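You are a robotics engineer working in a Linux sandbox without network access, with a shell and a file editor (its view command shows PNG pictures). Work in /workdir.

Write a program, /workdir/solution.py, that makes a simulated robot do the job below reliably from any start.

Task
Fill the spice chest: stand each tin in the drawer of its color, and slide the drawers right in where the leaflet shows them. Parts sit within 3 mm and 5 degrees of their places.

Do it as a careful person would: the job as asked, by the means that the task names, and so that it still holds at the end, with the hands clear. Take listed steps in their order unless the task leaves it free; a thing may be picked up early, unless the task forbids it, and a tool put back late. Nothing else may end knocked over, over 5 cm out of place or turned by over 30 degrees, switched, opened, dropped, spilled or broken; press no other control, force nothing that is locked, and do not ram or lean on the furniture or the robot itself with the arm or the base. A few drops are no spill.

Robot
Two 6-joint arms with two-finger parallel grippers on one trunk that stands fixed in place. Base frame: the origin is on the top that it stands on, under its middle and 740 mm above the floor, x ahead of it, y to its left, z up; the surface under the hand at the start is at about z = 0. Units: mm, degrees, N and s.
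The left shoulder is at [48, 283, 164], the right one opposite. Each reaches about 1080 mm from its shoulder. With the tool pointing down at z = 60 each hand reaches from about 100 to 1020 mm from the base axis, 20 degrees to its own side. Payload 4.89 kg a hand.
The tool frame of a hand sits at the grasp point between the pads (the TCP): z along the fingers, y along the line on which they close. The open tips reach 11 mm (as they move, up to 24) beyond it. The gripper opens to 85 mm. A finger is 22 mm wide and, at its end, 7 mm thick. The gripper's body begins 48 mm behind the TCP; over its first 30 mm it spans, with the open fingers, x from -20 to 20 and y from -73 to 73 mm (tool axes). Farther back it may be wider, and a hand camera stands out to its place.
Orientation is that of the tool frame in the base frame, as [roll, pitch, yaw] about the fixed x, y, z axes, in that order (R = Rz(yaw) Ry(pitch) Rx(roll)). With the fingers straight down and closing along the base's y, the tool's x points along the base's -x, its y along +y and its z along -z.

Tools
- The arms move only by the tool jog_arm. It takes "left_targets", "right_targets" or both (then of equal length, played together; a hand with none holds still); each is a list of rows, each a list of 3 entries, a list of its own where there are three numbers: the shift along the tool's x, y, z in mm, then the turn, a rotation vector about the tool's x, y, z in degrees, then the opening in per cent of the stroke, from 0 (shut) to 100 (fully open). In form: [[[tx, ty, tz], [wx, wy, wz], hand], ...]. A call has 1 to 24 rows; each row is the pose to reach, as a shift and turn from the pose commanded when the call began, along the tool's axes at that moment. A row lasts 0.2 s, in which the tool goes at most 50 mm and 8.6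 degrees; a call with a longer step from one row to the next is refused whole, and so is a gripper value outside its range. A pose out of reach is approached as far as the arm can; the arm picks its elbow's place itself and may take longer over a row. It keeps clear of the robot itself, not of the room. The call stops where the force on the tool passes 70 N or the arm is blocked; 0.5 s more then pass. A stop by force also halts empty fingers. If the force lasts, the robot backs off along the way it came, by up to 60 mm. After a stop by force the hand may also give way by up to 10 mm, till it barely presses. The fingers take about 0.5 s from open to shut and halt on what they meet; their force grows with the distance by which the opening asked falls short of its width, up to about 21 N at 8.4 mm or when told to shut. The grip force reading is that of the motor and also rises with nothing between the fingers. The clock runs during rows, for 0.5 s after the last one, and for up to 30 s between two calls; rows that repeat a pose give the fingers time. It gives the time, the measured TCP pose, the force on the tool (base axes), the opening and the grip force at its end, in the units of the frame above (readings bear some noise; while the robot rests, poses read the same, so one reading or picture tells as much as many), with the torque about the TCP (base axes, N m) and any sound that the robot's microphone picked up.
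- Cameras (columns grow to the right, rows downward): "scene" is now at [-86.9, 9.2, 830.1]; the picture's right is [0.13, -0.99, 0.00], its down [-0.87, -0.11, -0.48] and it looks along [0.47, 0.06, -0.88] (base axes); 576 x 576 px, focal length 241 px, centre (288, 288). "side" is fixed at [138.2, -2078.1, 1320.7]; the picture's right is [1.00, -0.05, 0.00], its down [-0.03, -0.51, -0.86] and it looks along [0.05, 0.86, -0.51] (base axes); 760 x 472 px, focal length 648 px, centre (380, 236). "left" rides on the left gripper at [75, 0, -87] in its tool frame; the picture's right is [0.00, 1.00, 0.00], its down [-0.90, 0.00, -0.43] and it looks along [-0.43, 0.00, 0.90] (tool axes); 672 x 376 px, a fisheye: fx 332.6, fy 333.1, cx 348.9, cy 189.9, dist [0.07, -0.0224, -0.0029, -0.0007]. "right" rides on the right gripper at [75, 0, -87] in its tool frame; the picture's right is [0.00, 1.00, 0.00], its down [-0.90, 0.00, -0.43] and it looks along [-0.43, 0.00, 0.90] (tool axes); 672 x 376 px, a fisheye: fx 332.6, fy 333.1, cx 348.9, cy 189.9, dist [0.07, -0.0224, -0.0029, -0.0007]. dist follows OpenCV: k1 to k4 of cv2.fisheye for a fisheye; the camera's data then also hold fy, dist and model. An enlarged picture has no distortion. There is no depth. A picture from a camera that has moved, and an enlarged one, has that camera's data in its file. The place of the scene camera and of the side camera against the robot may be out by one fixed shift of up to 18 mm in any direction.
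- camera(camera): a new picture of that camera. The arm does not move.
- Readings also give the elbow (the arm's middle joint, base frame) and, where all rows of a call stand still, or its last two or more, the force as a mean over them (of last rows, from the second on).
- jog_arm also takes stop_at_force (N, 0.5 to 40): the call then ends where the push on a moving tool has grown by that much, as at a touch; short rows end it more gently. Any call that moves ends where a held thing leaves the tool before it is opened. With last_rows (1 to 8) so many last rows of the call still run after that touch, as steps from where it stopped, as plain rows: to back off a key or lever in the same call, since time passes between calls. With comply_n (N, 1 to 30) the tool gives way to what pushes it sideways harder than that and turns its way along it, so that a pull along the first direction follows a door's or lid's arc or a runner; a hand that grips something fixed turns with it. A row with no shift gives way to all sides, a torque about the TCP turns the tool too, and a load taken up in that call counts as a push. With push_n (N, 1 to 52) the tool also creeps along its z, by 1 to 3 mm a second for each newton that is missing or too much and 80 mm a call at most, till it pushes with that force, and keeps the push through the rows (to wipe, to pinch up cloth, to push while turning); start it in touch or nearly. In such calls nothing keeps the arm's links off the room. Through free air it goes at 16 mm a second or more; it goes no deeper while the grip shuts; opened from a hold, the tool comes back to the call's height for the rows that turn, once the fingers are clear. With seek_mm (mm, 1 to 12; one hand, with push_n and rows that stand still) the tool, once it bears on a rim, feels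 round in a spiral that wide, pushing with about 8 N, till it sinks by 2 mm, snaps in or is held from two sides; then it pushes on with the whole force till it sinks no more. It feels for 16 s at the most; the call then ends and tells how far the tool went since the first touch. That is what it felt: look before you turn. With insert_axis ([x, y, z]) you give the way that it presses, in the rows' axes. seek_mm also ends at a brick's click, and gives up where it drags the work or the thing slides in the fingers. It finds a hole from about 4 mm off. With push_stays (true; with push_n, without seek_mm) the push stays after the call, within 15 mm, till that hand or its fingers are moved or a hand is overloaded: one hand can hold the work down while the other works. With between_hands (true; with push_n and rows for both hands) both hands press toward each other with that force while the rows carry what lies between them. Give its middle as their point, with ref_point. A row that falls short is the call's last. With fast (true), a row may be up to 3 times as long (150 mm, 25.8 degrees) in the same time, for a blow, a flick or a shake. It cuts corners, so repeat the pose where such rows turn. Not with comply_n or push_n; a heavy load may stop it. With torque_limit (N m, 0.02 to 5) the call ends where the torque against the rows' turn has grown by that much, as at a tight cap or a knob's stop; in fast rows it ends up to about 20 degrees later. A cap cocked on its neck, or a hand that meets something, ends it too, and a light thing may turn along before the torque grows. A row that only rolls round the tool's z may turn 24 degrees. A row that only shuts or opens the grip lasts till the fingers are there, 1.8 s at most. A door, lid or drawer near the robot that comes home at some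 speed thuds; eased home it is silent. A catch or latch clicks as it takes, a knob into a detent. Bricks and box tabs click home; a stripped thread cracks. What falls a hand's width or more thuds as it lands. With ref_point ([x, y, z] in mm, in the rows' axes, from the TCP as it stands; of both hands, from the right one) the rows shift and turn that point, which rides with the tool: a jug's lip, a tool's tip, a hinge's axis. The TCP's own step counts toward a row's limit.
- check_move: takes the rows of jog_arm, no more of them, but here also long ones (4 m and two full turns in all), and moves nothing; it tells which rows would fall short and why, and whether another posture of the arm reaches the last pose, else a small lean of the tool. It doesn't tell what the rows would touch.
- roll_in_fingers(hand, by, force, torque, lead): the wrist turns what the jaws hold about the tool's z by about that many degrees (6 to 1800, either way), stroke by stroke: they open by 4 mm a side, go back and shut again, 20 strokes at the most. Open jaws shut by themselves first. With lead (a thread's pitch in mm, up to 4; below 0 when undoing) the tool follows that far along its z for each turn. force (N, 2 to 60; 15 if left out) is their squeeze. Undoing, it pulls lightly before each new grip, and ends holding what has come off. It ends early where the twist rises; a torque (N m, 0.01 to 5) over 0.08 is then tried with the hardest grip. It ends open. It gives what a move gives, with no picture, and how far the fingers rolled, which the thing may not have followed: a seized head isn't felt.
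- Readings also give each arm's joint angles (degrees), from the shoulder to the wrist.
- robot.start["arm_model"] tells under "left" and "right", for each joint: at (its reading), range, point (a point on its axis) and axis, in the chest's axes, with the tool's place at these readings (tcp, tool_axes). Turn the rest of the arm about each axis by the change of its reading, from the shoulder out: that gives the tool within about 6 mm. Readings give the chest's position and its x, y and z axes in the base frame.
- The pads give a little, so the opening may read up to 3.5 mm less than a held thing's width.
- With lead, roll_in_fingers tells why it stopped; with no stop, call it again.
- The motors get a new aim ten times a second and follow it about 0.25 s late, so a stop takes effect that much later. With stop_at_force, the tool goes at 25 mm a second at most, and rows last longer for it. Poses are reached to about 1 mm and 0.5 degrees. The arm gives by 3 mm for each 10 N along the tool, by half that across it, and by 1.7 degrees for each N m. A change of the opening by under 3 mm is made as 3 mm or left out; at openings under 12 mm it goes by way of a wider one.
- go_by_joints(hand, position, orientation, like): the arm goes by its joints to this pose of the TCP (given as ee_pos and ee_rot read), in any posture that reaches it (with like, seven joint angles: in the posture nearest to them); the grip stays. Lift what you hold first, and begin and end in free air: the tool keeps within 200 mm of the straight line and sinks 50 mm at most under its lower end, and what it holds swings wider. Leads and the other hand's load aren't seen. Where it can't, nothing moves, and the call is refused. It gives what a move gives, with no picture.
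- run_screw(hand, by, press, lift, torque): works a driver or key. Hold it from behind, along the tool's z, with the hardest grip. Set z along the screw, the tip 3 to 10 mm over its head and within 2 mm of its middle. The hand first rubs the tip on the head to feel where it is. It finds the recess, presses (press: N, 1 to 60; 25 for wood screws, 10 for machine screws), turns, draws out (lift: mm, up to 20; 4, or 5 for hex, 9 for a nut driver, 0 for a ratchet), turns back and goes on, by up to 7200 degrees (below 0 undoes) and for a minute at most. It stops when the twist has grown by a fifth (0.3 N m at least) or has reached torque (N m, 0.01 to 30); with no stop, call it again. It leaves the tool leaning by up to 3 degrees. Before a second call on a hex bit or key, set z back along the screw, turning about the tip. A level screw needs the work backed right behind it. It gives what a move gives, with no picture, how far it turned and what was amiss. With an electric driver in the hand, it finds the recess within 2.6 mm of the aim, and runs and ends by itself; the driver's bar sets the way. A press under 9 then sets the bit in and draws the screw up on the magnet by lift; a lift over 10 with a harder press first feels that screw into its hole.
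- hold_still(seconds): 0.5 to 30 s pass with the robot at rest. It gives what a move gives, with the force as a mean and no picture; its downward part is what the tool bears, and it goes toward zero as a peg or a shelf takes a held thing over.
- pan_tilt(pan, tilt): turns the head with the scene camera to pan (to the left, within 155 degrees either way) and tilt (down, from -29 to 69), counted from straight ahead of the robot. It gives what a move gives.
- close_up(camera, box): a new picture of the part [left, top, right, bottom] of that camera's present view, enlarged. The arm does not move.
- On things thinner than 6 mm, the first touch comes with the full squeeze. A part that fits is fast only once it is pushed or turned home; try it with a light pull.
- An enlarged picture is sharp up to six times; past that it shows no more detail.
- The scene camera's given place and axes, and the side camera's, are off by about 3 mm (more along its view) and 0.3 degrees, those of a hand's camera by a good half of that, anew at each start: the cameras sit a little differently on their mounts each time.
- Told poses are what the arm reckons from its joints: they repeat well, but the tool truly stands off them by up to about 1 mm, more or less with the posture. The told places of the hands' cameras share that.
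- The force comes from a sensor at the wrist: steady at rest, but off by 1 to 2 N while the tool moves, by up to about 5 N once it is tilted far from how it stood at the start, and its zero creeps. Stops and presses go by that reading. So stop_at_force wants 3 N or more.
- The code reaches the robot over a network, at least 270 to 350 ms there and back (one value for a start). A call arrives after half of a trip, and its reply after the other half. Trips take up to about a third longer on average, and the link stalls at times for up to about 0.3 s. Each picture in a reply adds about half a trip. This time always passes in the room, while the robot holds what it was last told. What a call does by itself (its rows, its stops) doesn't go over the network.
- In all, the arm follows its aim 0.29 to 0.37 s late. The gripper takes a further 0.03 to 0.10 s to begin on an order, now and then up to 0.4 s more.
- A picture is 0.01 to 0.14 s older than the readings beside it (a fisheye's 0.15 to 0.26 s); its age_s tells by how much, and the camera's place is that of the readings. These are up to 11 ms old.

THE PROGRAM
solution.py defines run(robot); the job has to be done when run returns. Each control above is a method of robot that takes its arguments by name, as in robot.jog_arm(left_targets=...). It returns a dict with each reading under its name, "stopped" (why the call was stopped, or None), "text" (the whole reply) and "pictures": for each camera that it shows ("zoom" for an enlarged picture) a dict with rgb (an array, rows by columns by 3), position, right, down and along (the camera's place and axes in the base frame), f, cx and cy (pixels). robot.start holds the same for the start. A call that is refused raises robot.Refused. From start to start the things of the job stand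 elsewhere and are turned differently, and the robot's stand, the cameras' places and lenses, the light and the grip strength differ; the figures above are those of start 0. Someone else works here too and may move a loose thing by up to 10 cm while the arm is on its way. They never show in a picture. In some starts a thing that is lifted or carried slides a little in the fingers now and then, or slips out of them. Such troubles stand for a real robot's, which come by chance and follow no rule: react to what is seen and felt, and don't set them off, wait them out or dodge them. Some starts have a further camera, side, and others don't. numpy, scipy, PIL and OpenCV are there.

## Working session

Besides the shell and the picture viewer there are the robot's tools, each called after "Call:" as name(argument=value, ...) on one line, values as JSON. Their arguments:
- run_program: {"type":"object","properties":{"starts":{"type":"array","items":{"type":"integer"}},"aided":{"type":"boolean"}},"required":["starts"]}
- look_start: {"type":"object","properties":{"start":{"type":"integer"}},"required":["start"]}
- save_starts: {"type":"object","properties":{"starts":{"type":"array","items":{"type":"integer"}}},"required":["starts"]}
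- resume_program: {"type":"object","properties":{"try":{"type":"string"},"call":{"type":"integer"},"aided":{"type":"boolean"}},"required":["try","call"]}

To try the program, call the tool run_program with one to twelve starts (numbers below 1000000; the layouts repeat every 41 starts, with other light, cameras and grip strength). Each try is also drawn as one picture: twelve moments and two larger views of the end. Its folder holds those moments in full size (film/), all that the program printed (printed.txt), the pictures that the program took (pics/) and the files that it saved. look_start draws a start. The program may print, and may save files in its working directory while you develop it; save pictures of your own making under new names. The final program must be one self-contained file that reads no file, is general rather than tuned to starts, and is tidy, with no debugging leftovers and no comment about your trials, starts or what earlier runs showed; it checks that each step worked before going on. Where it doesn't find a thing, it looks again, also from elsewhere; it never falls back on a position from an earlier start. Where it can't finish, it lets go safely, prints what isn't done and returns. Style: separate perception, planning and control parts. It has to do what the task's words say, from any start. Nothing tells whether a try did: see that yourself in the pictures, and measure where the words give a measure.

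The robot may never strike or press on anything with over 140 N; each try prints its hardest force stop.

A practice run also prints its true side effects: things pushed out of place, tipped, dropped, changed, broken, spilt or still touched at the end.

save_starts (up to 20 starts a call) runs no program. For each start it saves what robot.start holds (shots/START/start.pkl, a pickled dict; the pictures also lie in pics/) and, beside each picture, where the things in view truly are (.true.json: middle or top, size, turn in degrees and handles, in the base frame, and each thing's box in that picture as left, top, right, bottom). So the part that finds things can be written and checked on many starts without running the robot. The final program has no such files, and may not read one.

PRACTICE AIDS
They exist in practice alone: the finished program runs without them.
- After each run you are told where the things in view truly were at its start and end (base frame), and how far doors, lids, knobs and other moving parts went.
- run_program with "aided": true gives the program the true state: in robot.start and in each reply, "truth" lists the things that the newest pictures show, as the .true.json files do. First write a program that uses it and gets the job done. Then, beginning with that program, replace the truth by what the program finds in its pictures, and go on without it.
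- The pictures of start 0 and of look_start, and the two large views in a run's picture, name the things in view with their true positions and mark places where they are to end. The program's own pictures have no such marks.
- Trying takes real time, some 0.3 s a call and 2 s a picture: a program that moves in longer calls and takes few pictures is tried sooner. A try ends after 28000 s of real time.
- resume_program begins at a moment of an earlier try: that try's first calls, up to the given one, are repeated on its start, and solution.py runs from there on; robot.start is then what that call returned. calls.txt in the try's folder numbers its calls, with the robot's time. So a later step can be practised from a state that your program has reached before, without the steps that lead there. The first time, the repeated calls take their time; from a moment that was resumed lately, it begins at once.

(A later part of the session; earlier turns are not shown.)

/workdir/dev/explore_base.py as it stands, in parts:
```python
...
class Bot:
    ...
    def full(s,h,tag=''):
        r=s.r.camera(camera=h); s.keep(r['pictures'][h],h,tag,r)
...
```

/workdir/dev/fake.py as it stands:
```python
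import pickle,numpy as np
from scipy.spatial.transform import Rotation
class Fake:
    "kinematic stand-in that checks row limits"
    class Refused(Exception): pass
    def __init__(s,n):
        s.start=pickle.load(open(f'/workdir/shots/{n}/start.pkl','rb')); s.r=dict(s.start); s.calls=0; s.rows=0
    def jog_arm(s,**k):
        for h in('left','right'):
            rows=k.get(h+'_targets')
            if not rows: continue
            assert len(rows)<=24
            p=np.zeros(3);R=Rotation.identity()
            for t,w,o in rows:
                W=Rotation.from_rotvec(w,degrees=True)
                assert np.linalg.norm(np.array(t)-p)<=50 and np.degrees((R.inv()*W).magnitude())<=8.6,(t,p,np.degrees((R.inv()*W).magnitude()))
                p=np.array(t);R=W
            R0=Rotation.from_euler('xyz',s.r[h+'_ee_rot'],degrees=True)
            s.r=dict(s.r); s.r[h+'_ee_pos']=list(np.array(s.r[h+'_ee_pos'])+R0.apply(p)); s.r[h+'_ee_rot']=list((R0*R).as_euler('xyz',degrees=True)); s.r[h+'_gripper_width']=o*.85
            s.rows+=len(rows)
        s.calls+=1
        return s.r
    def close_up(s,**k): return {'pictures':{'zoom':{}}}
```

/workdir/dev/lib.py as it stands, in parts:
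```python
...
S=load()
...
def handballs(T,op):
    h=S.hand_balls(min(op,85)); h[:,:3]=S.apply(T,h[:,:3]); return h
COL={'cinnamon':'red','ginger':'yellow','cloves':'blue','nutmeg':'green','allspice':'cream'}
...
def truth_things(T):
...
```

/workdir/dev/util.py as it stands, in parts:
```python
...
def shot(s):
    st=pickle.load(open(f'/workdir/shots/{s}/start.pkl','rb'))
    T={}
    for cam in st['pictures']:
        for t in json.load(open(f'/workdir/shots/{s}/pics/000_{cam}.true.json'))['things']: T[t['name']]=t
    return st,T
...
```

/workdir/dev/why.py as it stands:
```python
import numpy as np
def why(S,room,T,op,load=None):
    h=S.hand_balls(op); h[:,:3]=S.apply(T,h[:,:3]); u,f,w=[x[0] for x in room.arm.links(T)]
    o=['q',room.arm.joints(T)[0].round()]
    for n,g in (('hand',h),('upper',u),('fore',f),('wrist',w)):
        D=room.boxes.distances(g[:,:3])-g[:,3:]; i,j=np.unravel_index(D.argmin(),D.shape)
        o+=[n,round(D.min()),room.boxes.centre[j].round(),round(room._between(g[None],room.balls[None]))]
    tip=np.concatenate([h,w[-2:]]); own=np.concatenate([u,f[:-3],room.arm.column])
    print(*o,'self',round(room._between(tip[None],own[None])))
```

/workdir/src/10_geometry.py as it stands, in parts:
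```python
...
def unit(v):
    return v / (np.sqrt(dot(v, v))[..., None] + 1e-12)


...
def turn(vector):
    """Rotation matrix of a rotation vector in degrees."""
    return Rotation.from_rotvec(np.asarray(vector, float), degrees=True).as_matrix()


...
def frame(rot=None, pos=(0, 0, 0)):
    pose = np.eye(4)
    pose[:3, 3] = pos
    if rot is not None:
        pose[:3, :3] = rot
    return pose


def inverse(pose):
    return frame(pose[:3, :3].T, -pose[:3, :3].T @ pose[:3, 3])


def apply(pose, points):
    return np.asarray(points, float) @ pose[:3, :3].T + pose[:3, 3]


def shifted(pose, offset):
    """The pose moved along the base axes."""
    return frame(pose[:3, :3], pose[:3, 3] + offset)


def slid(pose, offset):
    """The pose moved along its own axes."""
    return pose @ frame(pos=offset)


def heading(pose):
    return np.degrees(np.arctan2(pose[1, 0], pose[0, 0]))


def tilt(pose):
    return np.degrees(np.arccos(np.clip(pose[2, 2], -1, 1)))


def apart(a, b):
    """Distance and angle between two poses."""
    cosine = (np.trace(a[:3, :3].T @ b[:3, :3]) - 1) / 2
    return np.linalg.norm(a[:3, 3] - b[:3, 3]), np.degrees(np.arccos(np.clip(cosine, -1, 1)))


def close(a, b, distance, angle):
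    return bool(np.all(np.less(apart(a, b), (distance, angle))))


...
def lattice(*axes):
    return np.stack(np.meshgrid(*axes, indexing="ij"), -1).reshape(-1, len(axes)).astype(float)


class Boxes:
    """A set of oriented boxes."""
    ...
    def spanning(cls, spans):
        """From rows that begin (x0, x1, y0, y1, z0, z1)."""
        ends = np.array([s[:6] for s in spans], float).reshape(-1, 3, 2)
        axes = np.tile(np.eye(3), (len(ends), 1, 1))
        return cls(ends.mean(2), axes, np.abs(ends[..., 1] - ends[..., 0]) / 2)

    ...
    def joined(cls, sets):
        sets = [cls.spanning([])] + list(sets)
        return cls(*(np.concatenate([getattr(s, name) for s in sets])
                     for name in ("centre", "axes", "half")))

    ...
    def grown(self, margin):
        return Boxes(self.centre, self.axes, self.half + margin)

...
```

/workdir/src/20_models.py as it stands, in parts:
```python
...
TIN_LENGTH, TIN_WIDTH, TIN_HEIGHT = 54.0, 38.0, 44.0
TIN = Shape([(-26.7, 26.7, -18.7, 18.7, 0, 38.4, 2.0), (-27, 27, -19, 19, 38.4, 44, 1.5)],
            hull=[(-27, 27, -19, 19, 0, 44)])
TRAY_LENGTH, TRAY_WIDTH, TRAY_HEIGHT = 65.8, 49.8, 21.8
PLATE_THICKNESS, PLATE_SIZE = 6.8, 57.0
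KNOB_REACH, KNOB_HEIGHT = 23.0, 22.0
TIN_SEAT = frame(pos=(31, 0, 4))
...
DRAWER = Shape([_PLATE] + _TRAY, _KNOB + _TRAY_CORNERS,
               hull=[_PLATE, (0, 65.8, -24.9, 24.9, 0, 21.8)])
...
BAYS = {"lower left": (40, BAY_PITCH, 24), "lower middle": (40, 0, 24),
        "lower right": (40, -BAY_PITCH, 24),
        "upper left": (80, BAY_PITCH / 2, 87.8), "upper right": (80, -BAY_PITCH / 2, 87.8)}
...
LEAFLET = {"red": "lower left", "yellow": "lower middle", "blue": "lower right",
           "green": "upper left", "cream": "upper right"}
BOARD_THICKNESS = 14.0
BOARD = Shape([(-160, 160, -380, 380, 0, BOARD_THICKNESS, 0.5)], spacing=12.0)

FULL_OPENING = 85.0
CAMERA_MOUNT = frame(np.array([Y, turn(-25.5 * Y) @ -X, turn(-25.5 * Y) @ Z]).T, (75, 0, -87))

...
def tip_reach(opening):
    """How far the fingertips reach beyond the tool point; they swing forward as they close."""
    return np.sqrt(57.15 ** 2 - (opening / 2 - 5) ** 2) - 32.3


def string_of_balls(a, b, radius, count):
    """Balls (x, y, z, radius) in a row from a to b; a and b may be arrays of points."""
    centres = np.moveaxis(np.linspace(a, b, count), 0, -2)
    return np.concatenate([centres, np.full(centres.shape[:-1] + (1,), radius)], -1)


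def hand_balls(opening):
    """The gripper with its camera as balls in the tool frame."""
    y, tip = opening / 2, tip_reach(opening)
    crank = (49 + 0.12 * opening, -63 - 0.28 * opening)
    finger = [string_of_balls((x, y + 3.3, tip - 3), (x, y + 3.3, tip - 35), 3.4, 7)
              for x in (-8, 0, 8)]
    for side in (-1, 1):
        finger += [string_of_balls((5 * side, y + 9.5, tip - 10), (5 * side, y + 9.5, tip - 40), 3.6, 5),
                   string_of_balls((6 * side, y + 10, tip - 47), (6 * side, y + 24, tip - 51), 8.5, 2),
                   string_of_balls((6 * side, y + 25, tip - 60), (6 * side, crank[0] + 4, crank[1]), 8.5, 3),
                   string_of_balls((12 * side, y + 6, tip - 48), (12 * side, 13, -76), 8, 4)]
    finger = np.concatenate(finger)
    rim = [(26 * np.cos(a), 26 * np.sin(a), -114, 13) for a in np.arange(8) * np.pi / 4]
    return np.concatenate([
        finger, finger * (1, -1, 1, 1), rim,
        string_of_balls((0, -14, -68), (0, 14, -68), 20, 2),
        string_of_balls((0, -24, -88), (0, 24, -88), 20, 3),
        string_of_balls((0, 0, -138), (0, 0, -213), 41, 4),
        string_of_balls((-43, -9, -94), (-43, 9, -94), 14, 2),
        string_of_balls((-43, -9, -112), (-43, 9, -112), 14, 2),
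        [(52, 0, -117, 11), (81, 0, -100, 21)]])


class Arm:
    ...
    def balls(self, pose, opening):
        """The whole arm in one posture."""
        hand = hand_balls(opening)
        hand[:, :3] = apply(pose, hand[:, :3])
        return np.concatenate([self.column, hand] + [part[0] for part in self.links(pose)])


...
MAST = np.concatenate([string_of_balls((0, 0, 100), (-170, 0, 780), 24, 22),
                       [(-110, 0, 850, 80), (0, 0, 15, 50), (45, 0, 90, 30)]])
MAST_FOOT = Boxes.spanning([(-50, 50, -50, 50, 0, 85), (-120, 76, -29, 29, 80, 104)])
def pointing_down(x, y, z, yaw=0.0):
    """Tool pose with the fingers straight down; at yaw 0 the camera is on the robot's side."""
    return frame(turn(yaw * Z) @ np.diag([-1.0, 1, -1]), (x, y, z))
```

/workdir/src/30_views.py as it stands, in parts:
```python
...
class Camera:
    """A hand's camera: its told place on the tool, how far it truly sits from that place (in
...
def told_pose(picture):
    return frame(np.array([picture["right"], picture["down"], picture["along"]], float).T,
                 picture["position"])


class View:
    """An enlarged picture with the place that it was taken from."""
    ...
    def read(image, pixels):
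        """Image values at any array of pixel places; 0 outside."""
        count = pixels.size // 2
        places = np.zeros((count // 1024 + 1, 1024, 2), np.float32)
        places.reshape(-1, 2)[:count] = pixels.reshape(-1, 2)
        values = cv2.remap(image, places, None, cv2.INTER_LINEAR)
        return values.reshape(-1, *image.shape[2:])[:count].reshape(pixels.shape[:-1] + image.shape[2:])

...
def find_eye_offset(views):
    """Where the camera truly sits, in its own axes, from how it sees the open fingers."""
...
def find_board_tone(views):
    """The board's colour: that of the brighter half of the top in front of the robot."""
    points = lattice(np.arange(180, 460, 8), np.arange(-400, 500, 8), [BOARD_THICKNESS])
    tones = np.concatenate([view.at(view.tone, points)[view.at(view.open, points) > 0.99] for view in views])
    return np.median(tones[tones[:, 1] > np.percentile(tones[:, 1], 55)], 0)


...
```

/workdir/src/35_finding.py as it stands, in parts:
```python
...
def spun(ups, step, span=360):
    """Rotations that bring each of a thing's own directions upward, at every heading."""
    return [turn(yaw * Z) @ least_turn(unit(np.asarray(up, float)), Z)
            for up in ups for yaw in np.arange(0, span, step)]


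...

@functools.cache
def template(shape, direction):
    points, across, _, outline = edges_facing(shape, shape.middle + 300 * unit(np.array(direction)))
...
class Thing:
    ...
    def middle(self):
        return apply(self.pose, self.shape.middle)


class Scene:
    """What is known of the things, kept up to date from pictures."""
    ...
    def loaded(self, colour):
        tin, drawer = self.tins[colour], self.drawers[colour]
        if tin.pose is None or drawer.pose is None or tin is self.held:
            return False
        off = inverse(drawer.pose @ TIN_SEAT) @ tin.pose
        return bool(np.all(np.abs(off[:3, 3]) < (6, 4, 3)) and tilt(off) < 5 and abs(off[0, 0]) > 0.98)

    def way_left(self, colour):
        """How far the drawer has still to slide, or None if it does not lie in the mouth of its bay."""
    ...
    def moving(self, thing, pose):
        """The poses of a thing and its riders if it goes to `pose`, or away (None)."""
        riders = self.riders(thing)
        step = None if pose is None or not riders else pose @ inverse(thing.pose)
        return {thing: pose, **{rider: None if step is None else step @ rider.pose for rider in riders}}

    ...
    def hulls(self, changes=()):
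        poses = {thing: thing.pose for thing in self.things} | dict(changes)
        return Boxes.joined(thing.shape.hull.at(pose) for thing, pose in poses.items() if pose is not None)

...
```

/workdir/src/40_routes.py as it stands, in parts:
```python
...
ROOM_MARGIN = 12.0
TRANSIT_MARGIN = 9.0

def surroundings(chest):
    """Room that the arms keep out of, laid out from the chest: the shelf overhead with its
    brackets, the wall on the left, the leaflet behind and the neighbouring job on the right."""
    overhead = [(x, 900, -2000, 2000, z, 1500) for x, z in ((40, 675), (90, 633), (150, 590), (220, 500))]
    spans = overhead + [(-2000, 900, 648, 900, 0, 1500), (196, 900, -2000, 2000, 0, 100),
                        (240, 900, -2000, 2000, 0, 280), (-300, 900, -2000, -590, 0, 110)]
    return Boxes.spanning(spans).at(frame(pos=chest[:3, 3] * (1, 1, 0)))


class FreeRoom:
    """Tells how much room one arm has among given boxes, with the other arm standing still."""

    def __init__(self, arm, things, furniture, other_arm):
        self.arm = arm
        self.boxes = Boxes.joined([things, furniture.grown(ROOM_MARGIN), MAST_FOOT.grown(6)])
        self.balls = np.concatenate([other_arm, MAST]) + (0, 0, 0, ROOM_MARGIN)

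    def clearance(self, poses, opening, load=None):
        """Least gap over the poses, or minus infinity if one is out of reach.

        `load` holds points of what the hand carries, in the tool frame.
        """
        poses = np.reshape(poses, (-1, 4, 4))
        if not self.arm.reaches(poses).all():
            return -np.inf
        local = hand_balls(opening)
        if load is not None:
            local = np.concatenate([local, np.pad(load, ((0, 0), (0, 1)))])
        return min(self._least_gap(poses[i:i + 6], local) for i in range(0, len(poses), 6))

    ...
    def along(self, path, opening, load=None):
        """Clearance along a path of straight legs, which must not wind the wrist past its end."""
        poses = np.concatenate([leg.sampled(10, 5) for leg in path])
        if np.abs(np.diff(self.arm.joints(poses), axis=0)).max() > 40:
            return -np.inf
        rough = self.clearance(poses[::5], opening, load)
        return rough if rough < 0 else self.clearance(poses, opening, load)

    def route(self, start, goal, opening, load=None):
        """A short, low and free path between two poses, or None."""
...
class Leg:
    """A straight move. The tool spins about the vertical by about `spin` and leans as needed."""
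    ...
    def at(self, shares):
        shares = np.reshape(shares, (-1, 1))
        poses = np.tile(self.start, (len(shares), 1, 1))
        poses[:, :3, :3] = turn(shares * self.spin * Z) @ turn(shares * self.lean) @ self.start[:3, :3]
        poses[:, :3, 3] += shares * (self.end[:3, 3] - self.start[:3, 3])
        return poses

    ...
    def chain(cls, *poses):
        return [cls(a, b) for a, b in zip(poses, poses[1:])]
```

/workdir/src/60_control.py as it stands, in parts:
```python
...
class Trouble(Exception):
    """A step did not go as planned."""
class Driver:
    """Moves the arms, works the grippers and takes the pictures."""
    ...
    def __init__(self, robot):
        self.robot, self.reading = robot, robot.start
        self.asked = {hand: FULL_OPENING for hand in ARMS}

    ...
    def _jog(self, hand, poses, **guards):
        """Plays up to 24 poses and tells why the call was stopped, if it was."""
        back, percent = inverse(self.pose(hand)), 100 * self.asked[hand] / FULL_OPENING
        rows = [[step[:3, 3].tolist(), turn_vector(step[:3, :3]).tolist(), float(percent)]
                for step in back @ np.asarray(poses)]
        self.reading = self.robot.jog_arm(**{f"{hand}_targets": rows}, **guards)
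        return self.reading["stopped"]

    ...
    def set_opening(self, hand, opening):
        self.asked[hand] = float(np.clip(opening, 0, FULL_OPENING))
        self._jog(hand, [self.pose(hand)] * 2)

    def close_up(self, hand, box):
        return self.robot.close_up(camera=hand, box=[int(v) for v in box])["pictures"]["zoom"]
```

```bash
cd /workdir && cat > src/50_moves.py <<'E'


# ======================================================================================
# Planning: grasps and moves
# ======================================================================================

HOVER = 70.0
STEEPEST_LEAN = 52.0
PARKED = {hand: pointing_down(0, 190 * arm.side, 715, -70 * arm.side) for hand, arm in ARMS.items()}
OTHER = {"left": "right", "right": "left"}


@dataclass(eq=False)
class Grasp:
    """The tool's pose in the frame of the thing, the width between the pads, and a dislike."""

    tool: np.ndarray
    width: float
    cost: float = 0.0


def ring_of_grasps(shape, closing, width, places):
    """Grasps that close along one axis and come from all round it.

    Each place is a point, how far the fingertips reach past it, and a cost.
    """
    grasps, balls = [], hand_balls(min(width + 7, FULL_OPENING))
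    for angle, side, (point, depth, cost) in itertools.product(range(0, 360, 15), (1, -1), places):
        way = turn(angle * closing) @ np.roll(closing, 1)
        tool = frame(np.array([np.cross(side * closing, way), side * closing, way]).T,
                     np.add(point, (depth - tip_reach(width)) * way))
        if (shape.boxes.distance(apply(tool, balls[:, :3])) - balls[:, 3]).min() > 1.8:
            grasps.append(Grasp(tool, width, cost))
    return grasps


GRASPS = {
    TIN: ring_of_grasps(TIN, Y, TIN_WIDTH, [((0, 0, 22), 6, 0), ((0, 0, 22), -2, 1),
                                            ((9, 0, 22), -2, 9), ((-9, 0, 22), -2, 9)])
    + ring_of_grasps(TIN, X, TIN_LENGTH, [((0, 0, 22), 4, 5), ((0, 7, 22), 0, 14), ((0, -7, 22), 0, 14)])
    + ring_of_grasps(TIN, Z, TIN_HEIGHT, [((0, 0, 22), 4, 5)]),
    DRAWER: ring_of_grasps(DRAWER, Y, TRAY_WIDTH, [((23, 0, 11), 8, 0), ((35, 0, 11), 8, 8),
                                                   ((48, 0, 11), 8, 16)])
    + ring_of_grasps(DRAWER, Y, PLATE_SIZE, [((-3.4, 0, 30), 4, 14)])
    + ring_of_grasps(DRAWER, X, PLATE_THICKNESS, [((-3.4, 0, 42), 8, 12), ((-3.4, 0, 46), 8, 16)])
    + ring_of_grasps(DRAWER, X, TRAY_LENGTH + PLATE_THICKNESS, [((29.5, 0, 13), -10, 40)])}

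# Ways to lie other than upright, for turning a thing over in two moves.
SIDE_RESTS = {TIN: (Y, -Y, X, -X), DRAWER: (Y, -Y, -X)}

# In the frame of a bay: the lane in which its drawer is lowered and slid in.
LANE = Boxes.spanning([(-112, -8, -54, 54, -5, 150)])
# In the frame of the chest: where no part is put out of the way.
FORECOURT = Boxes.spanning([(-85, 0, -130, 130, 0, 100)])


def lean(tool):
    return np.degrees(np.arccos(np.clip(-tool[..., 2, 2], -1, 1)))


@dataclass
class Move:
    """Carry a thing to a goal, which is a pose in the frame of the `anchor` if there is one."""

    thing: Thing
    hand: str
    grasp: Grasp
    goal: np.ndarray
    anchor: Thing = None

    @property
    def target(self):
        return self.goal if self.anchor is None else self.anchor.pose @ self.goal


@dataclass
class Push:
    """Push a drawer that lies in the mouth of its bay right in."""

    thing: Thing
    hand: str


@dataclass
class Way:
    """Tool poses from free air to the work, and the opening for coming or going empty."""

    poses: list
    opening: float


class Planner:
    """Chooses the next move. `hand` is the one that is out; `grip` is how it holds the scene's
    held thing; `assumed` gives things other poses than they have, or takes them away."""

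    def __init__(self, scene, hand, grip=None, assumed=()):
        self.scene, self.hand, self.grip = scene, hand, grip
        self.layout = {thing: thing.pose for thing in scene.things} | dict(assumed)
        self.hands = [hand] if scene.held else [hand, OTHER[hand]]
        self._ways_to_take = {}

    def assuming(self, changes):
        return Planner(self.scene, self.hand, self.grip, self.layout | changes)

    def room(self, hand, without=()):
        things = Boxes.joined(thing.shape.boxes.at(pose) for thing, pose in self.layout.items()
                              if pose is not None and thing not in without)
        return FreeRoom(ARMS[hand], things, surroundings(self.scene.room_origin), parked_balls(OTHER[hand]))

    def load(self, group, tool, slack=0.0):
        """What a hand at `tool` carries, as balls in the tool frame."""
        points = np.concatenate([apply(inverse(tool) @ self.layout[thing], thing.shape.skin) for thing in group])
        return np.column_stack([points, np.full(len(points), -slack)])

    def group(self, thing):
        return [thing, *self.scene.riders(thing)]

    # ----- can a hand get at it?

    def access(self, hand, group, grasp):
        """The way by which a hand lifts the group from where it lies, or sets it there."""
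        tool = self.layout[group[0]] @ grasp.tool
        room = self.room(hand, without=group)
        if lean(tool) > STEEPEST_LEAN or room.clearance(tool, grasp.width) < 1:
            return None
        opening = self._opening(hand, tool, grasp)
        if opening is None:
            return None
        load = self.load(group, tool, slack=2.5)
        for first in (6 * Z, 3 * Z - 25 * self.scene.chest.pose[:3, 0]):
            poses = [shifted(tool, first + rise * Z) for rise in (HOVER, 45, 20, 0)]
            if room.clearance(poses, grasp.width, load) > 1:
                return Way([poses[0], poses[-1], tool], opening)
        return None

    def _opening(self, hand, tool, grasp, extras=(18, 12, 7)):
        """The opening with which the empty hand best comes and goes along its fingers."""
        room, poses = self.room(hand), [slid(tool, -back * Z) for back in (0, 12, 25, 45, HOVER)]
        best = (1.5, None)
        for extra in extras:
            opening = min(grasp.width + extra, FULL_OPENING)
            gap = room.clearance(poses, opening)
            if gap > best[0] + 0.5:
                best = (gap, opening)
            if gap > 2.9:
                break
        return best[1]

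    def way_to_take(self, thing, hand, grasp):
        if (hand, grasp, thing) not in self._ways_to_take:
            self._ways_to_take[hand, grasp, thing] = self.access(hand, self.group(thing), grasp)
        return self._ways_to_take[hand, grasp, thing]

    def way_to_deliver(self, move):
        """Two poses to stop at and look, then those of the last, careful stretch."""
        if move.anchor is self.scene.chest:
            return self._way_into_bay(move)
        there = self.assuming(self.scene.moving(move.thing, move.target))
        way = there.access(move.hand, self.group(move.thing), move.grasp)
        if way is None or not close(way.poses[1], way.poses[2], 10, 1):
            return None
        above, _, tool = way.poses
        if move.anchor is None:
            return Way([above, shifted(tool, 12 * Z), shifted(tool, -0.5 * Z)], way.opening)
        aside = slid(shifted(above, 15 * Z), -35 * X)
        if there.room(move.hand).clearance(aside, move.grasp.width) < TRANSIT_MARGIN:
            aside = above
        return Way([aside, shifted(tool, (TRAY_HEIGHT + 6) * Z), shifted(tool, -0.5 * Z)], way.opening)

    def _way_into_bay(self, move):
        group, grasp = self.group(move.thing), move.grasp

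        def tool_at(out, up):
            return slid(move.target, (-out, 0, up)) @ grasp.tool

        if lean(tool_at(0, 0)) > 25:
            return None
        entry, room = TRAY_LENGTH + 8, self.room(move.hand, without=group)
        load = self.load(group, self.layout[move.thing] @ grasp.tool)
        if room.clearance([tool_at(entry, up) for up in (HOVER, 45, 20, 4)], grasp.width, load) < 2:
            return None
        for out in range(30, 55, 2):
            if room.clearance([tool_at(back, 0) for back in (out, entry)], grasp.width) < 2:
                continue
            there = self.assuming(self.scene.moving(move.thing, slid(move.target, -out * X)))
            opening = there._opening(move.hand, tool_at(out, 0), grasp, extras=(10, 7))
            if opening is not None:
                return Way([tool_at(entry, HOVER), tool_at(entry, 2.2), tool_at(out, 2.2), tool_at(out, 0)],
                           opening)
        return None

    def way_to_push(self, push):
        """Down before the knob with shut fingers, then along the bay."""
        colour = push.thing.colour
        bay, left = self.scene.bay(colour), self.scene.way_left(colour)
        if left is None:
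            return None
        sideways = apply(inverse(bay) @ push.thing.pose, -KNOB_REACH * X)[1]
        at_knob = pointing_down(-KNOB_REACH - FINGER_WIDTH / 2, 0, KNOB_HEIGHT - 12 + tip_reach(0))
        before = bay @ shifted(at_knob, (-left - 6, sideways, 0))
        poses = [shifted(before, HOVER * Z), before, bay @ shifted(at_knob, 1.5 * X)]
        room = self.room(push.hand, without=self.group(push.thing))
        return Way(poses, 0.0) if room.along(Leg.chain(*poses), 0.0) > 1.5 else None

    # ----- single moves

    def _holds(self, thing, goal):
        """(cost, hand, grasp) for the grasps that lean little enough here and at the goal."""
        if thing is self.scene.held:
            return [(0.0, self.hand, self.grip)]
        grasps = GRASPS[thing.shape]
        tools = np.array([grasp.tool for grasp in grasps])
        here, there = lean(self.layout[thing] @ tools), lean(goal @ tools)
        costs = 0.3 * (here + there) + [grasp.cost for grasp in grasps]
        holds = [(costs[i] + 15 * (hand != self.hand), hand, grasps[i]) for hand in self.hands
                 for i in np.flatnonzero(np.maximum(here, there) < STEEPEST_LEAN)]
        return sorted(holds, key=lambda hold: hold[0])

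    def carry(self, thing, goals, anchor=None, limit=np.inf, suits=lambda goal: True):
        """A move to the first of the goals that suits and can be reached at a cost within the limit."""
        held = thing is self.scene.held
        for goal in goals:
            holds = (hold for hold in self._holds(thing, goal if anchor is None else anchor.pose @ goal)
                     if hold[0] < limit and (held or self.way_to_take(thing, *hold[1:])))
            for count, (_, hand, grasp) in enumerate(itertools.islice(holds, 40 if anchor else 5)):
                if count == 0 and not suits(goal):
                    break
                move = Move(thing, hand, grasp, goal, anchor)
                way, tool = self.way_to_deliver(move), self.layout[thing] @ grasp.tool
                if way and self.room(hand, without=self.group(thing)).route(
                        tool if held else self.way_to_take(thing, hand, grasp).poses[0], way.poses[0],
                        grasp.width, self.load(self.group(thing), tool)):
                    return move
        return None

    def seat_tin(self, colour):
        tin, drawer = self.scene.tins[colour], self.scene.drawers[colour]
        seats = [TIN_SEAT, TIN_SEAT @ frame(turn(180 * Z))]
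        seats.sort(key=lambda seat: apart(drawer.pose @ seat, tin.pose)[1])
        return self.carry(tin, seats, drawer, limit=14) or self.carry(tin, seats, drawer, limit=36)

    def insert_drawer(self, colour):
        return self.carry(self.scene.drawers[colour], [frame(pos=BAYS[LEAFLET[colour]])],
                          self.scene.chest, limit=34)

    def push_drawer(self, colour):
        pushes = (Push(self.scene.drawers[colour], hand) for hand in self.hands)
        return next((push for push in pushes if self.way_to_push(push)), None)

    # ----- putting things where they are easier to work with

    def level_under(self, shape, pose):
        """The height of the board or of the top, if the thing's whole footprint is over one of them."""
        points = apply(inverse(self.scene.board.pose) @ pose, shape.corners)
        beyond = (np.abs(points[:, :2]) - BOARD.high[:2]).max(1)
        return BOARD_THICKNESS if beyond.max() < 6 else 0.0 if beyond.min() > 1 else None

    def _plain_grasps(self, shape):
        upright = [grasp for grasp in GRASPS[shape] if lean(grasp.tool) < 1]
        if shape is DRAWER:
            return [grasp for grasp in upright if grasp.cost == 0 and grasp.tool[0, 0] < 0]
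        return [grasp for grasp in upright if grasp.cost == 1]

    def handy(self, thing, pose):
        """Whether the job can go on from this pose: the tin goes in and the drawer lifts out."""
        tin, drawer = self.scene.tins[thing.colour], self.scene.drawers[thing.colour]
        seat = (pose if thing is drawer else drawer.pose) @ TIN_SEAT
        seated = self.assuming({thing: pose} | {tin: seat})
        seating = [hand for hand in ARMS if any(seated.access(hand, [tin], grasp)
                                                for grasp in self._plain_grasps(TIN))]
        if thing is tin:
            there = self.assuming({tin: pose})
            return any(all(there.access(hand, [tin], grasp) for grasp in self._plain_grasps(TIN))
                       for hand in seating or ARMS)
        return bool(seating) and any(seated.access(hand, [drawer, tin], grasp)
                                     for hand in ARMS for grasp in self._plain_grasps(DRAWER))

    def ready_for_tin(self, drawer):
        level = self.level_under(DRAWER, drawer.pose)
        return (tilt(drawer.pose) < 3 and level is not None and abs(drawer.pose[2, 3] - level) < 3
                and self.handy(drawer, drawer.pose))

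    def spots(self, thing, ups, aside):
        """Free, flat places for the thing with one of its directions `ups` upward, the best first."""
        scene, shape, chest = self.scene, thing.shape, self.scene.chest.pose
        others = [other.shape.boxes.at(pose) for other, pose in self.layout.items()
                  if pose is not None and other not in (scene.board, *self.group(thing))]
        others = Boxes.joined(others + [MAST_FOOT.grown(20)] + [FORECOURT.at(chest)] * aside)
        places = apply(chest, lattice(np.arange(-220, 130, 20), np.arange(-340, 341, 20), [10]))
        gaps = others.distance(places)
        keep = (gaps > 35) & (places[:, 0] > 110)
        places, gaps = places[keep], gaps[keep]
        ideal = apply(chest, (-75, 0, 0))
        place_costs = (0.25 * np.linalg.norm(places - thing.middle, axis=1)
                       + 0.3 * np.linalg.norm(places - ideal, axis=1) + 2 * np.maximum(shape.size + 35 - gaps, 0))
        rots = spun(ups, 30)
        turn_costs = np.array([0.15 * apart(frame(rot), thing.pose)[1]
                               + 0.3 * abs(heading(rot)) * (shape is DRAWER) for rot in rots])
        for index in np.argsort((place_costs[:, None] + turn_costs).ravel())[:4000]:
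            place, rot = places[index // len(rots)], rots[index % len(rots)]
            pose = frame(rot, place - rot @ shape.middle)
            level = self.level_under(shape, pose)
            if level is not None:
                pose = shifted(pose, (level - apply(pose, shape.corners)[:, 2].min()) * Z)
                skin = apply(pose, shape.skin)
                edge = np.abs(apply(inverse(scene.board.pose), skin)[:, :2]) - BOARD.high[:2]
                if others.distance(skin).min() > 14 and np.abs(edge.max(1)).min() > 5:
                    yield pose

    def restage(self, thing, aside=False):
        """A move that leaves the thing upright and handy or, failing that, a step nearer to it."""
        def some(ups, count):
            spread = []
            for pose in self.spots(thing, ups, aside):
                if not any(close(pose, other, 45, 10) for other in spread):
                    spread.append(pose)
                    if len(spread) == count:
                        break
            return spread

        upright, handy = some([Z], 70), functools.cache(lambda key: self.handy(thing, by_key[key]))
        by_key = {id(pose): pose for pose in upright}
        for limit in (14, 30, np.inf):
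            move = self.carry(thing, upright, limit=limit, suits=lambda pose: handy(id(pose)))
            if move:
                return move
        move = self.carry(thing, upright)
        if move is None and (tilt(thing.pose) > 60 or thing is self.scene.held):
            move = self.carry(thing, some(SIDE_RESTS[thing.shape], 120))
        return move

    # ----- what to do next

    def next_move(self, colour):
        """The next move toward having this colour's drawer filled and in, or None."""
        scene, held = self.scene, self.scene.held
        tin, drawer = scene.tins[colour], scene.drawers[colour]
        lane = LANE.at(scene.bay(colour))
        in_lane = [part for part in self._loose_parts() if part not in (held, *self.group(drawer), tin)
                   and lane.distance(apply(part.pose, part.shape.skin)).min() < 0]
        if in_lane:
            subject, tries = in_lane[0], [lambda plan: plan.restage(in_lane[0], aside=True)]
        elif scene.loaded(colour) and scene.way_left(colour) is not None:
            subject, tries = None, [lambda plan: plan.push_drawer(colour)]
        elif scene.loaded(colour):
            subject, tries = drawer, [lambda plan: plan.insert_drawer(colour), lambda plan: plan.restage(drawer)]
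        elif held is not drawer and self.ready_for_tin(drawer):
            subject, tries = tin, [lambda plan: plan.seat_tin(colour), lambda plan: plan.restage(tin)]
        else:
            subject, tries = drawer, [lambda plan: plan.restage(drawer)]
        if held not in (None, subject):
            return self.restage(held, aside=True)
        return next(filter(None, (attempt(self) for attempt in tries)), None) or self._make_room(
            subject or drawer, tries)

    def _loose_parts(self):
        """The parts that may be moved: not those in the bays, and a filled drawer as one."""
        riders = [rider for thing in self.scene.things[1:] for rider in self.scene.riders(thing)]
        return [part for part in self.scene.parts if part.pose is not None and part not in riders]

    def _make_room(self, subject, tries):
        """A move that takes away a neighbour which stands in the way of all the tries."""
        if self.scene.held:
            return None
        distance = {part: np.linalg.norm(part.middle - subject.middle) for part in self._loose_parts()
                    if part is not subject}
        near = sorted((part for part in distance if distance[part] < 150), key=distance.get)
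        in_the_way = [part for part in near[:3] if any(
            attempt(self.assuming(self.scene.moving(part, None))) for attempt in tries)]
        return next(filter(None, (self.restage(part, aside=True) for part in in_the_way or near)), None)


@functools.cache
def parked_balls(hand):
    return ARMS[hand].balls(PARKED[hand], FULL_OPENING)
E
cat > src/70_job.py <<'E'


# ======================================================================================
# The job
# ======================================================================================

WIDE_BOX, NEAR_BOX = (124, 0, 574, 250), (149, 20, 549, 376)
HOME_WITHIN = 1.5
MOVES_PER_COLOUR = 16


class Job:
    """Looks, plans one move, makes it, checks it, and so on until the chest is full."""

    def __init__(self, robot):
        self.driver, self.scene = Driver(robot), Scene()
        self.cameras = {hand: Camera(inverse(self.driver.pose(hand)) @ told_pose(robot.start["pictures"][hand]))
                        for hand in ARMS}
        self.hand, self.grip = "right", None

    @property
    def tool(self):
        return self.driver.pose(self.hand)

    def planner(self):
        if self.scene.held:
            self.scene.put(self.scene.held, self.tool @ inverse(self.grip.tool))
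        return Planner(self.scene, self.hand, self.grip)

    # ----- going about

    def room(self, hand):
        scene, other_arm = self.scene, self.driver.balls(OTHER[hand])
        if scene.room_origin is None:
            return FreeRoom(ARMS[hand], UNSEEN_WORK, unseen_surroundings(self.driver.balls("left")), other_arm)
        things = scene.hulls(scene.moving(scene.held, None) if scene.held else {})
        return FreeRoom(ARMS[hand], things, surroundings(scene.room_origin), other_arm)

    def path_to(self, goal, hand=None):
        hand, plan = hand or self.hand, self.planner()
        load = plan.load(plan.group(self.scene.held), self.tool) if self.scene.held else None
        return self.room(hand).route(self.driver.pose(hand), goal, self.driver.opening(hand), load)

    def travel(self, goal, hand=None):
        path = self.path_to(goal, hand)
        if path is None:
            raise Trouble("there is no free way for the arm")
        self.follow(path, hand, step=30 if self.scene.held else 44)

    def follow(self, path, hand=None, **how):
        stopped = self.driver.follow(hand or self.hand, path, **how)
        self.check_grip()
        if stopped:
            raise Trouble(f"the arm was stopped on its way: {stopped}")

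    def go(self, *poses, step=25, **guards):
        self.follow(Leg.chain(self.tool, *poses), step=step, **guards)

    def feel_to(self, pose, step, force):
        """Goes gently toward a pose until something is touched; tells how much of the way is left."""
        way = unit((pose - self.tool)[:3, 3])
        self.driver.move(self.hand, pose, step, stop_at_force=force)
        self.check_grip()
        return (pose - self.tool)[:3, 3] @ way

    def check_grip(self):
        held = self.scene.held
        if held and self.driver.opening(self.hand) < max(self.grip.width - 8, 2):
            self.let_go(self.grip.width + 18)
            self.lose(held)
            raise Trouble(f"the {held.name} slipped out of the fingers")

    def let_go(self, opening):
        self.planner()
        self.scene.held = self.grip = None
        self.driver.set_opening(self.hand, opening)

    def lose(self, thing):
        """Notes that a thing lies somewhere below where it was."""
        self.scene.put(thing, shifted(thing.pose, min(0, 45 - thing.middle[2]) * Z))
        for each in self.scene.moving(thing, None):
            each.lost = True

    def use(self, hand):
        """Parks the arm that is out if the other one is wanted."""
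        if hand != self.hand:
            self.travel(PARKED[self.hand])
            self.hand = hand
        if self.cameras[hand].board_tone is None:
            self.survey([self.scene.chest.pose[1, 3]])

    def leave_the_start(self):
        """Draws both hands straight back from under the shelf, and parks the left arm."""
        for hand in ARMS:
            self.driver.set_opening(hand, FULL_OPENING)
        for hand in sorted(ARMS, key=lambda hand: self.driver.pose(hand)[0, 3]):
            pose = self.driver.pose(hand)
            alone = FreeRoom(ARMS[hand], NOTHING, NOTHING, self.driver.balls(OTHER[hand]))
            for x in range(230, int(pose[0, 3]), 20):
                path = Leg.chain(pose, shifted(pose, (x - pose[0, 3]) * X))
                if alone.along(path, FULL_OPENING) > 0:
                    self.follow(path, hand)
                    break
        self.travel(PARKED["left"], "left")

    # ----- looking

    def view(self, box):
        robot = np.concatenate([MAST] + [self.driver.balls(hand) for hand in ARMS])
        return View(self.driver.close_up(self.hand, box), self.cameras[self.hand], robot)

    def look(self, *focus, box=NEAR_BOX):
        """Takes a picture from where the hand is and brings the scene up to date."""
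        view, held = self.view(box), self.scene.held
        if held:
            self.scene.put(held, view.tool @ inverse(self.grip.tool))
        self.scene.update([view], (*focus, held))
        if held:
            seen, held.lost = not held.lost, False
            self.grip = Grasp(inverse(held.pose) @ view.tool, self.grip.width)
            if not seen:
                self.grip.cost = np.inf

    def survey(self, ys, x=215, z=352):
        """Looks down on the top from a row of places; a hand's first pictures also set up its camera."""
        camera, views = self.cameras[self.hand], []
        if not self.scene.held:
            self.driver.set_opening(self.hand, FULL_OPENING)
        for y in ys:
            path = next(filter(None, (self.path_to(pointing_down(x + ahead, y, z - ahead / 2))
                                      for ahead in (0, 40, -40, 80))), None)
            if path:
                self.follow(path)
                views.append(self.view(WIDE_BOX))
        if views and camera.board_tone is None:
            camera.offset, camera.board_tone = find_eye_offset(views), find_board_tone(views)
        if views:
            self.planner()
            self.scene.update(views)

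    def find(self, things):
        """Looks for those of the things that are lost: near where they were, then all over."""
        def lost():
            return [thing for thing in (self.scene.board, self.scene.chest, *things) if thing.lost]

        for thing in lost():
            if thing.lost and thing.pose is not None:
                x, y, _ = thing.middle
                self.survey([y - 45, y + 45], x=np.clip(x + 20, 190, 330), z=260)
        for turn_number, (x, z) in enumerate(((215, 352), (215, 352), (300, 270), (170, 280))):
            if not lost():
                return
            if turn_number and not self.scene.held:
                self.travel(PARKED[self.hand])
                self.hand = OTHER[self.hand]
            self.survey(60 + ARMS[self.hand].side * np.array([240, 80, -80, -270]), x, z)
        if lost():
            raise Trouble("could not find the " + ", the ".join(thing.name for thing in lost()))

    def inspect_bay(self, colour):
        """Measures the chest, and the drawer if it is there, from close before the bay."""
        self.driver.set_opening(self.hand, FULL_OPENING)
        self.travel(self.scene.bay(colour) @ pointing_down(-25, 0, 115))
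        self.look(self.scene.chest, *[self.scene.drawers[colour]] * (self.scene.way_left(colour) is not None))

    # ----- the moves

    def fetch(self, move):
        """Picks the thing up; tells whether it did. It does not if the thing lies otherwise than thought."""
        thing, grasp, planned = move.thing, move.grasp, move.thing.pose
        way = self.planner().way_to_take(thing, self.hand, grasp)
        if way is None:
            return False
        self.driver.set_opening(self.hand, way.opening)
        self.travel(slid(way.poses[-1], -HOVER * Z))
        group = self.planner().group(thing)
        self.look(*group)
        plan = self.planner()
        if thing.lost or not close(planned, thing.pose, 9, 7) or plan.group(thing) != group:
            return False
        way = plan.way_to_take(thing, self.hand, grasp)
        if way is None or not plan.way_to_deliver(move):
            return False
        tool = way.poses[-1]
        self.driver.set_opening(self.hand, way.opening)
        self.go(slid(tool, -(HOVER - 10) * Z))
        if self.feel_to(tool, step=4, force=6) > 2.5:
            self.back_off()
            raise Trouble(f"the fingers met something on their way down to the {thing.name}")
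        self.driver.set_opening(self.hand, 0)
        if not -5 < self.driver.opening(self.hand) - grasp.width < 3:
            self.driver.set_opening(self.hand, way.opening)
            self.back_off()
            raise Trouble(f"the fingers did not close on the {thing.name} as they should")
        self.scene.held, self.grip = thing, grasp
        self.go(*way.poses[1::-1])
        return True

    def back_off(self):
        self.go(slid(self.tool, -HOVER * Z))

    def deliver(self, move):
        """Brings the held thing to its goal, measuring both at two stops on the way in."""
        way = self.fresh_way(move)
        self.travel(way.poses[0])
        planned = move.target
        self.look(*[move.anchor] * (move.anchor in self.scene.parts))
        way = self.fresh_way(move)
        if not close(planned, move.target, 9, 7):
            return
        above = shifted(way.poses[1], 35 * Z)
        self.go(above)
        try:
            if self.feel_to(way.poses[1], step=5, force=6) > 2.5:
                raise Trouble(f"the {move.thing.name} met something on its way down")
            self.look()
            way = self.fresh_way(move)
            self.go(way.poses[1])
            for pose in way.poses[2:]:
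                if self.feel_to(pose, step=2.5, force=5) > 3.5:
                    raise Trouble(f"the {move.thing.name} did not go in")
        except Trouble:
            self.go(way.poses[1], above, step=10)
            raise
        self.let_go(way.opening)
        self.back_off()
        self.look(*self.planner().group(move.thing), *[move.anchor] * (move.anchor in self.scene.parts))

    def fresh_way(self, move):
        move.grasp = self.grip
        way = None if move.anchor and move.anchor.lost else self.planner().way_to_deliver(move)
        if way is None:
            raise Trouble(f"the {move.thing.name} cannot go where it was meant to")
        return way

    def push_home(self, push):
        way = self.planner().way_to_push(push)
        self.driver.set_opening(self.hand, 0)
        self.travel(way.poses[0])
        if self.feel_to(way.poses[1], step=5, force=6) > 2.5:
            self.back_off()
            raise Trouble(f"the fingers met something before the {push.thing.name}")
        short = self.feel_to(way.poses[2], step=2.5, force=5)
        bay = self.scene.bay(push.thing.colour)
        self.scene.put(push.thing, slid(bay, -max(short - 1.5, 0) * X))
        self.go(shifted(self.tool, -10 * bay[:3, 0]), shifted(self.tool, -10 * bay[:3, 0] + HOVER * Z))
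        self.inspect_bay(push.thing.colour)

    def make(self, move):
        self.use(move.hand)
        if isinstance(move, Push):
            self.push_home(move)
            return
        if not self.scene.held:
            if move.anchor is self.scene.chest:
                self.inspect_bay(move.thing.colour)
            if not self.fetch(move):
                return
        self.deliver(move)

    # ----- the whole

    def done(self, colour):
        left = self.scene.way_left(colour)
        return (self.scene.loaded(colour) and not self.scene.drawers[colour].lost
                and left is not None and left < HOME_WITHIN)

    def fill(self, colour):
        for _ in range(MOVES_PER_COLOUR):
            if self.done(colour):
                return
            try:
                self.find([self.scene.drawers[colour], self.scene.tins[colour]])
                move = self.planner().next_move(colour)
                if move is None:
                    raise Trouble("no way was found to go on")
                self.make(move)
            except Trouble as trouble:
                print(f"{colour}: {trouble}")

    def run(self):
        self.leave_the_start()
        self.find(self.scene.parts)
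        for colour in LEAFLET:
            self.fill(colour)


def run(robot):
    Job(robot).run()
E
python3 - <<'E'
s=open('/workdir/src/40_routes.py').read()
a=s.index("def surroundings"); b=s.index("class FreeRoom")
s=s[:a]+'''def surroundings(origin, left_wall=648.0):
    """Room that the arms keep out of, laid out from where the chest was found: the shelf overhead
    with its brackets, the wall on the left, the leaflet behind and the next job on the right."""
    overhead = [(x, 900, -2000, 2000, z, 1500) for x, z in ((40, 675), (90, 633), (150, 590), (220, 500))]
    spans = overhead + [(-2000, 900, left_wall, 2000, 0, 1500), (196, 900, -2000, 2000, 0, 100),
                        (240, 900, -2000, 2000, 0, 280), (-300, 900, -2000, -590, 0, 110)]
    return Boxes.spanning(spans).at(frame(pos=origin))


def unseen_surroundings(left_arm):
    """The same at its tightest, for as long as the chest is not found. Where the left arm is, is free."""
    extent = (left_arm[:, 1] + left_arm[:, 3]).max()
    return surroundings((280, 0, 0), max(648.0, extent + ROOM_MARGIN + TRANSIT_MARGIN))


UNSEEN_WORK = Boxes.spanning([(90, 600, -330, 330, 0, 100), (270, 600, -330, 330, 0, 215)])


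'''+s[b:]
s=s.replace("        `load` holds points of what the hand carries, in the tool frame.","        `load` holds balls for what the hand carries, in the tool frame.")
s=s.replace("np.concatenate([local, np.pad(load, ((0, 0), (0, 1)))])","np.concatenate([local, load])")
s=s.replace("local = hand_balls(opening)","local = hand_balls(round(opening))")
open('/workdir/src/40_routes.py','w').write(s)
s=open('/workdir/src/20_models.py').read()
s=s.replace("def hand_balls(opening):","@functools.cache\ndef hand_balls(opening):").replace("        hand = hand_balls(opening)\n","        hand = hand_balls(round(opening)).copy()\n")
s=s.replace("FULL_OPENING = 85.0\n","FULL_OPENING, FINGER_WIDTH = 85.0, 22.0\n")
a=s.index("CAMERA_MOUNT"); b=s.index("\n",a); s=s[:a]+s[b+1:]
s=s.replace("string_of_balls((12 * side, y + 6, tip - 48), (12 * side, 13, -76), 8, 4)]","string_of_balls((13 * side, y + 7.5, tip - 44.5), (13 * side, 13, -77), 6.7, 7)]")
s=s.replace("""    rim = [""","""    rim = [""")
open('/workdir/src/20_models.py','w').write(s)
s=open('/workdir/src/60_control.py').read()
s=s.replace("""        self.asked[hand] = float(np.clip(opening, 0, FULL_OPENING))
        self._jog(hand, [self.pose(hand)] * 2)""","""        opening = float(np.clip(opening, 0, FULL_OPENING))
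        if opening != self.asked[hand]:
            self.asked[hand] = opening
            self._jog(hand, [self.pose(hand)] * 2)""").replace("self.asked = {hand: FULL_OPENING for hand in ARMS}","self.asked = {hand: self.opening(hand) for hand in ARMS}")
open('/workdir/src/60_control.py','w').write(s)
s=open('/workdir/dev/lib.py').read()
s=s.replace("h=S.hand_balls(min(op,85));","h=S.hand_balls(min(op,85)).copy();")
open('/workdir/dev/lib.py','w').write(s)
s=open('/workdir/dev/why.py').read()
s=s.replace("h=S.hand_balls(op);","h=S.hand_balls(op).copy();")
open('/workdir/dev/why.py','w').write(s)
E
cat > dev/sim.py <<'E'
"offline run of the job: kinematic robot, perfect perception"
import sys,time; sys.path.insert(0,'/workdir/dev')
from lib import *
from fake import Fake
from why import why
def true_poses(n):
    T=truth_things(shot(n)[1]); o={}
    for k,(sh,p,t) in T.items():
        if t:
            c=S.apply(p,sh.middle)
            if t>80: R=p[:3,:3]@S.turn(90*S.X)
            else:
                b=T['board','board'][1]; d=c-b[:3,3]
                ax=-S.Y if 160-abs(d[0])<380-abs(d[1]) else -np.sign(d[1])*S.X
                R=S.turn(t*ax)@p[:3,:3]
            p=S.frame(R,c-R@sh.middle)
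            B=S.BOARD.boxes.at(T['board','board'][1]); p=S.shifted(p,10*S.Z)
            while min(B.distance(S.apply(p,sh.skin)).min(),S.apply(p,sh.skin)[:,2].min())>0: p=S.shifted(p,-.2*S.Z)
        o[k]=p
    return o
class SimJob(S.Job):
    def __init__(s,n,poses=None):
        s.fake=Fake(n); super().__init__(s.fake); s.T=poses or true_poses(n); s.log=[]; s.pics=0
        jog=s.fake.jog_arm; so=s.driver.set_opening; s.worst=99; s.want=0
        s.true_room=S.surroundings(s.T['chest','wood'][:3,3]*(1,1,0))
        def jog2(**k):
            r=jog(**k); r['stopped']=None
            for h in S.ARMS:
                if h+'_targets' in k and k[h+'_targets'][-1][2]==0: r[h+'_gripper_width']=s.want
            return r
        s.fake.jog_arm=jog2
    def view(s,box):
        s.pics+=1; s.cameras[s.hand].board_tone=0
        return types.SimpleNamespace(tool=s.tool)
    def fetch(s,m):
        s.want=m.grasp.width; return super().fetch(m)
    def push_home(s,m):
        s.want=0; return super().push_home(m)
    def make(s,m):
        if isinstance(m,S.Push): s.log.append('P'+m.hand[0])
        else:
            k={None:'stage',s.scene.chest:'ins'}.get(m.anchor,'seat')
            odd=m.grasp.cost>1 or S.lean(m.target@m.grasp.tool)>1
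            s.log.append(f"{k}:{m.thing.colour[0]}{m.thing.name.split()[1][0]}{m.hand[0].upper()}"+(f"(w{m.grasp.width:.0f},c{m.grasp.cost:.0f},l{S.lean(m.target@m.grasp.tool):.0f})" if odd else ''))
        super().make(m)
    def go_all(s):
        sc=s.scene
        def update(views,focus=()):
            for th in sc.things:
                if th.pose is None: th.pose=s.T['board' if th is sc.board else 'chest' if th is sc.chest else th.name.split()[1],th.colour]
                th.lost=False
            sc.room_origin=s.T['chest','wood'][:3,3]*(1,1,0)
        sc.update=update; s.run()
if __name__=='__main__':
    S.MOVES_PER_COLOUR=9
    for n in map(int,sys.argv[1:]):
        t0=time.time(); j=SimJob(n)
        try: j.go_all()
        except S.Trouble as e: print(n,'TROUBLE',e)
        print(n,'OK' if j.scene.chest.pose is not None and all(j.done(c) for c in S.LEAFLET) else 'FAIL',round(time.time()-t0),'s calls',j.fake.calls,'pics',j.pics,' '.join(x for x in j.log if x[0]!='P' and not(x[:3] in('ins','sea') and x[-1]=='R')),flush=True)
E
python3 dev/sim.py 0 1 2
```

```text
0 OK 5 s calls 240 pics 67 stage:bdL seat:btL ins:bdL stage:gdL stage:cdR
green: no way was found to go on
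green: no way was found to go on
green: no way was found to go on
green: no way was found to go on
green: no way was found to go on
green: no way was found to go on
green: no way was found to go on
green: no way was found to go on
green: no way was found to go on
1 FAIL 42 s calls 212 pics 61 stage:cdR stage:rdR stage:ydR(w7,c12,l0) stage:bdL seat:btL ins:bdL seat:ctL ins:cdL
2 TROUBLE there is no free way for the arm
2 FAIL 0 s calls 2 pics 0 
```

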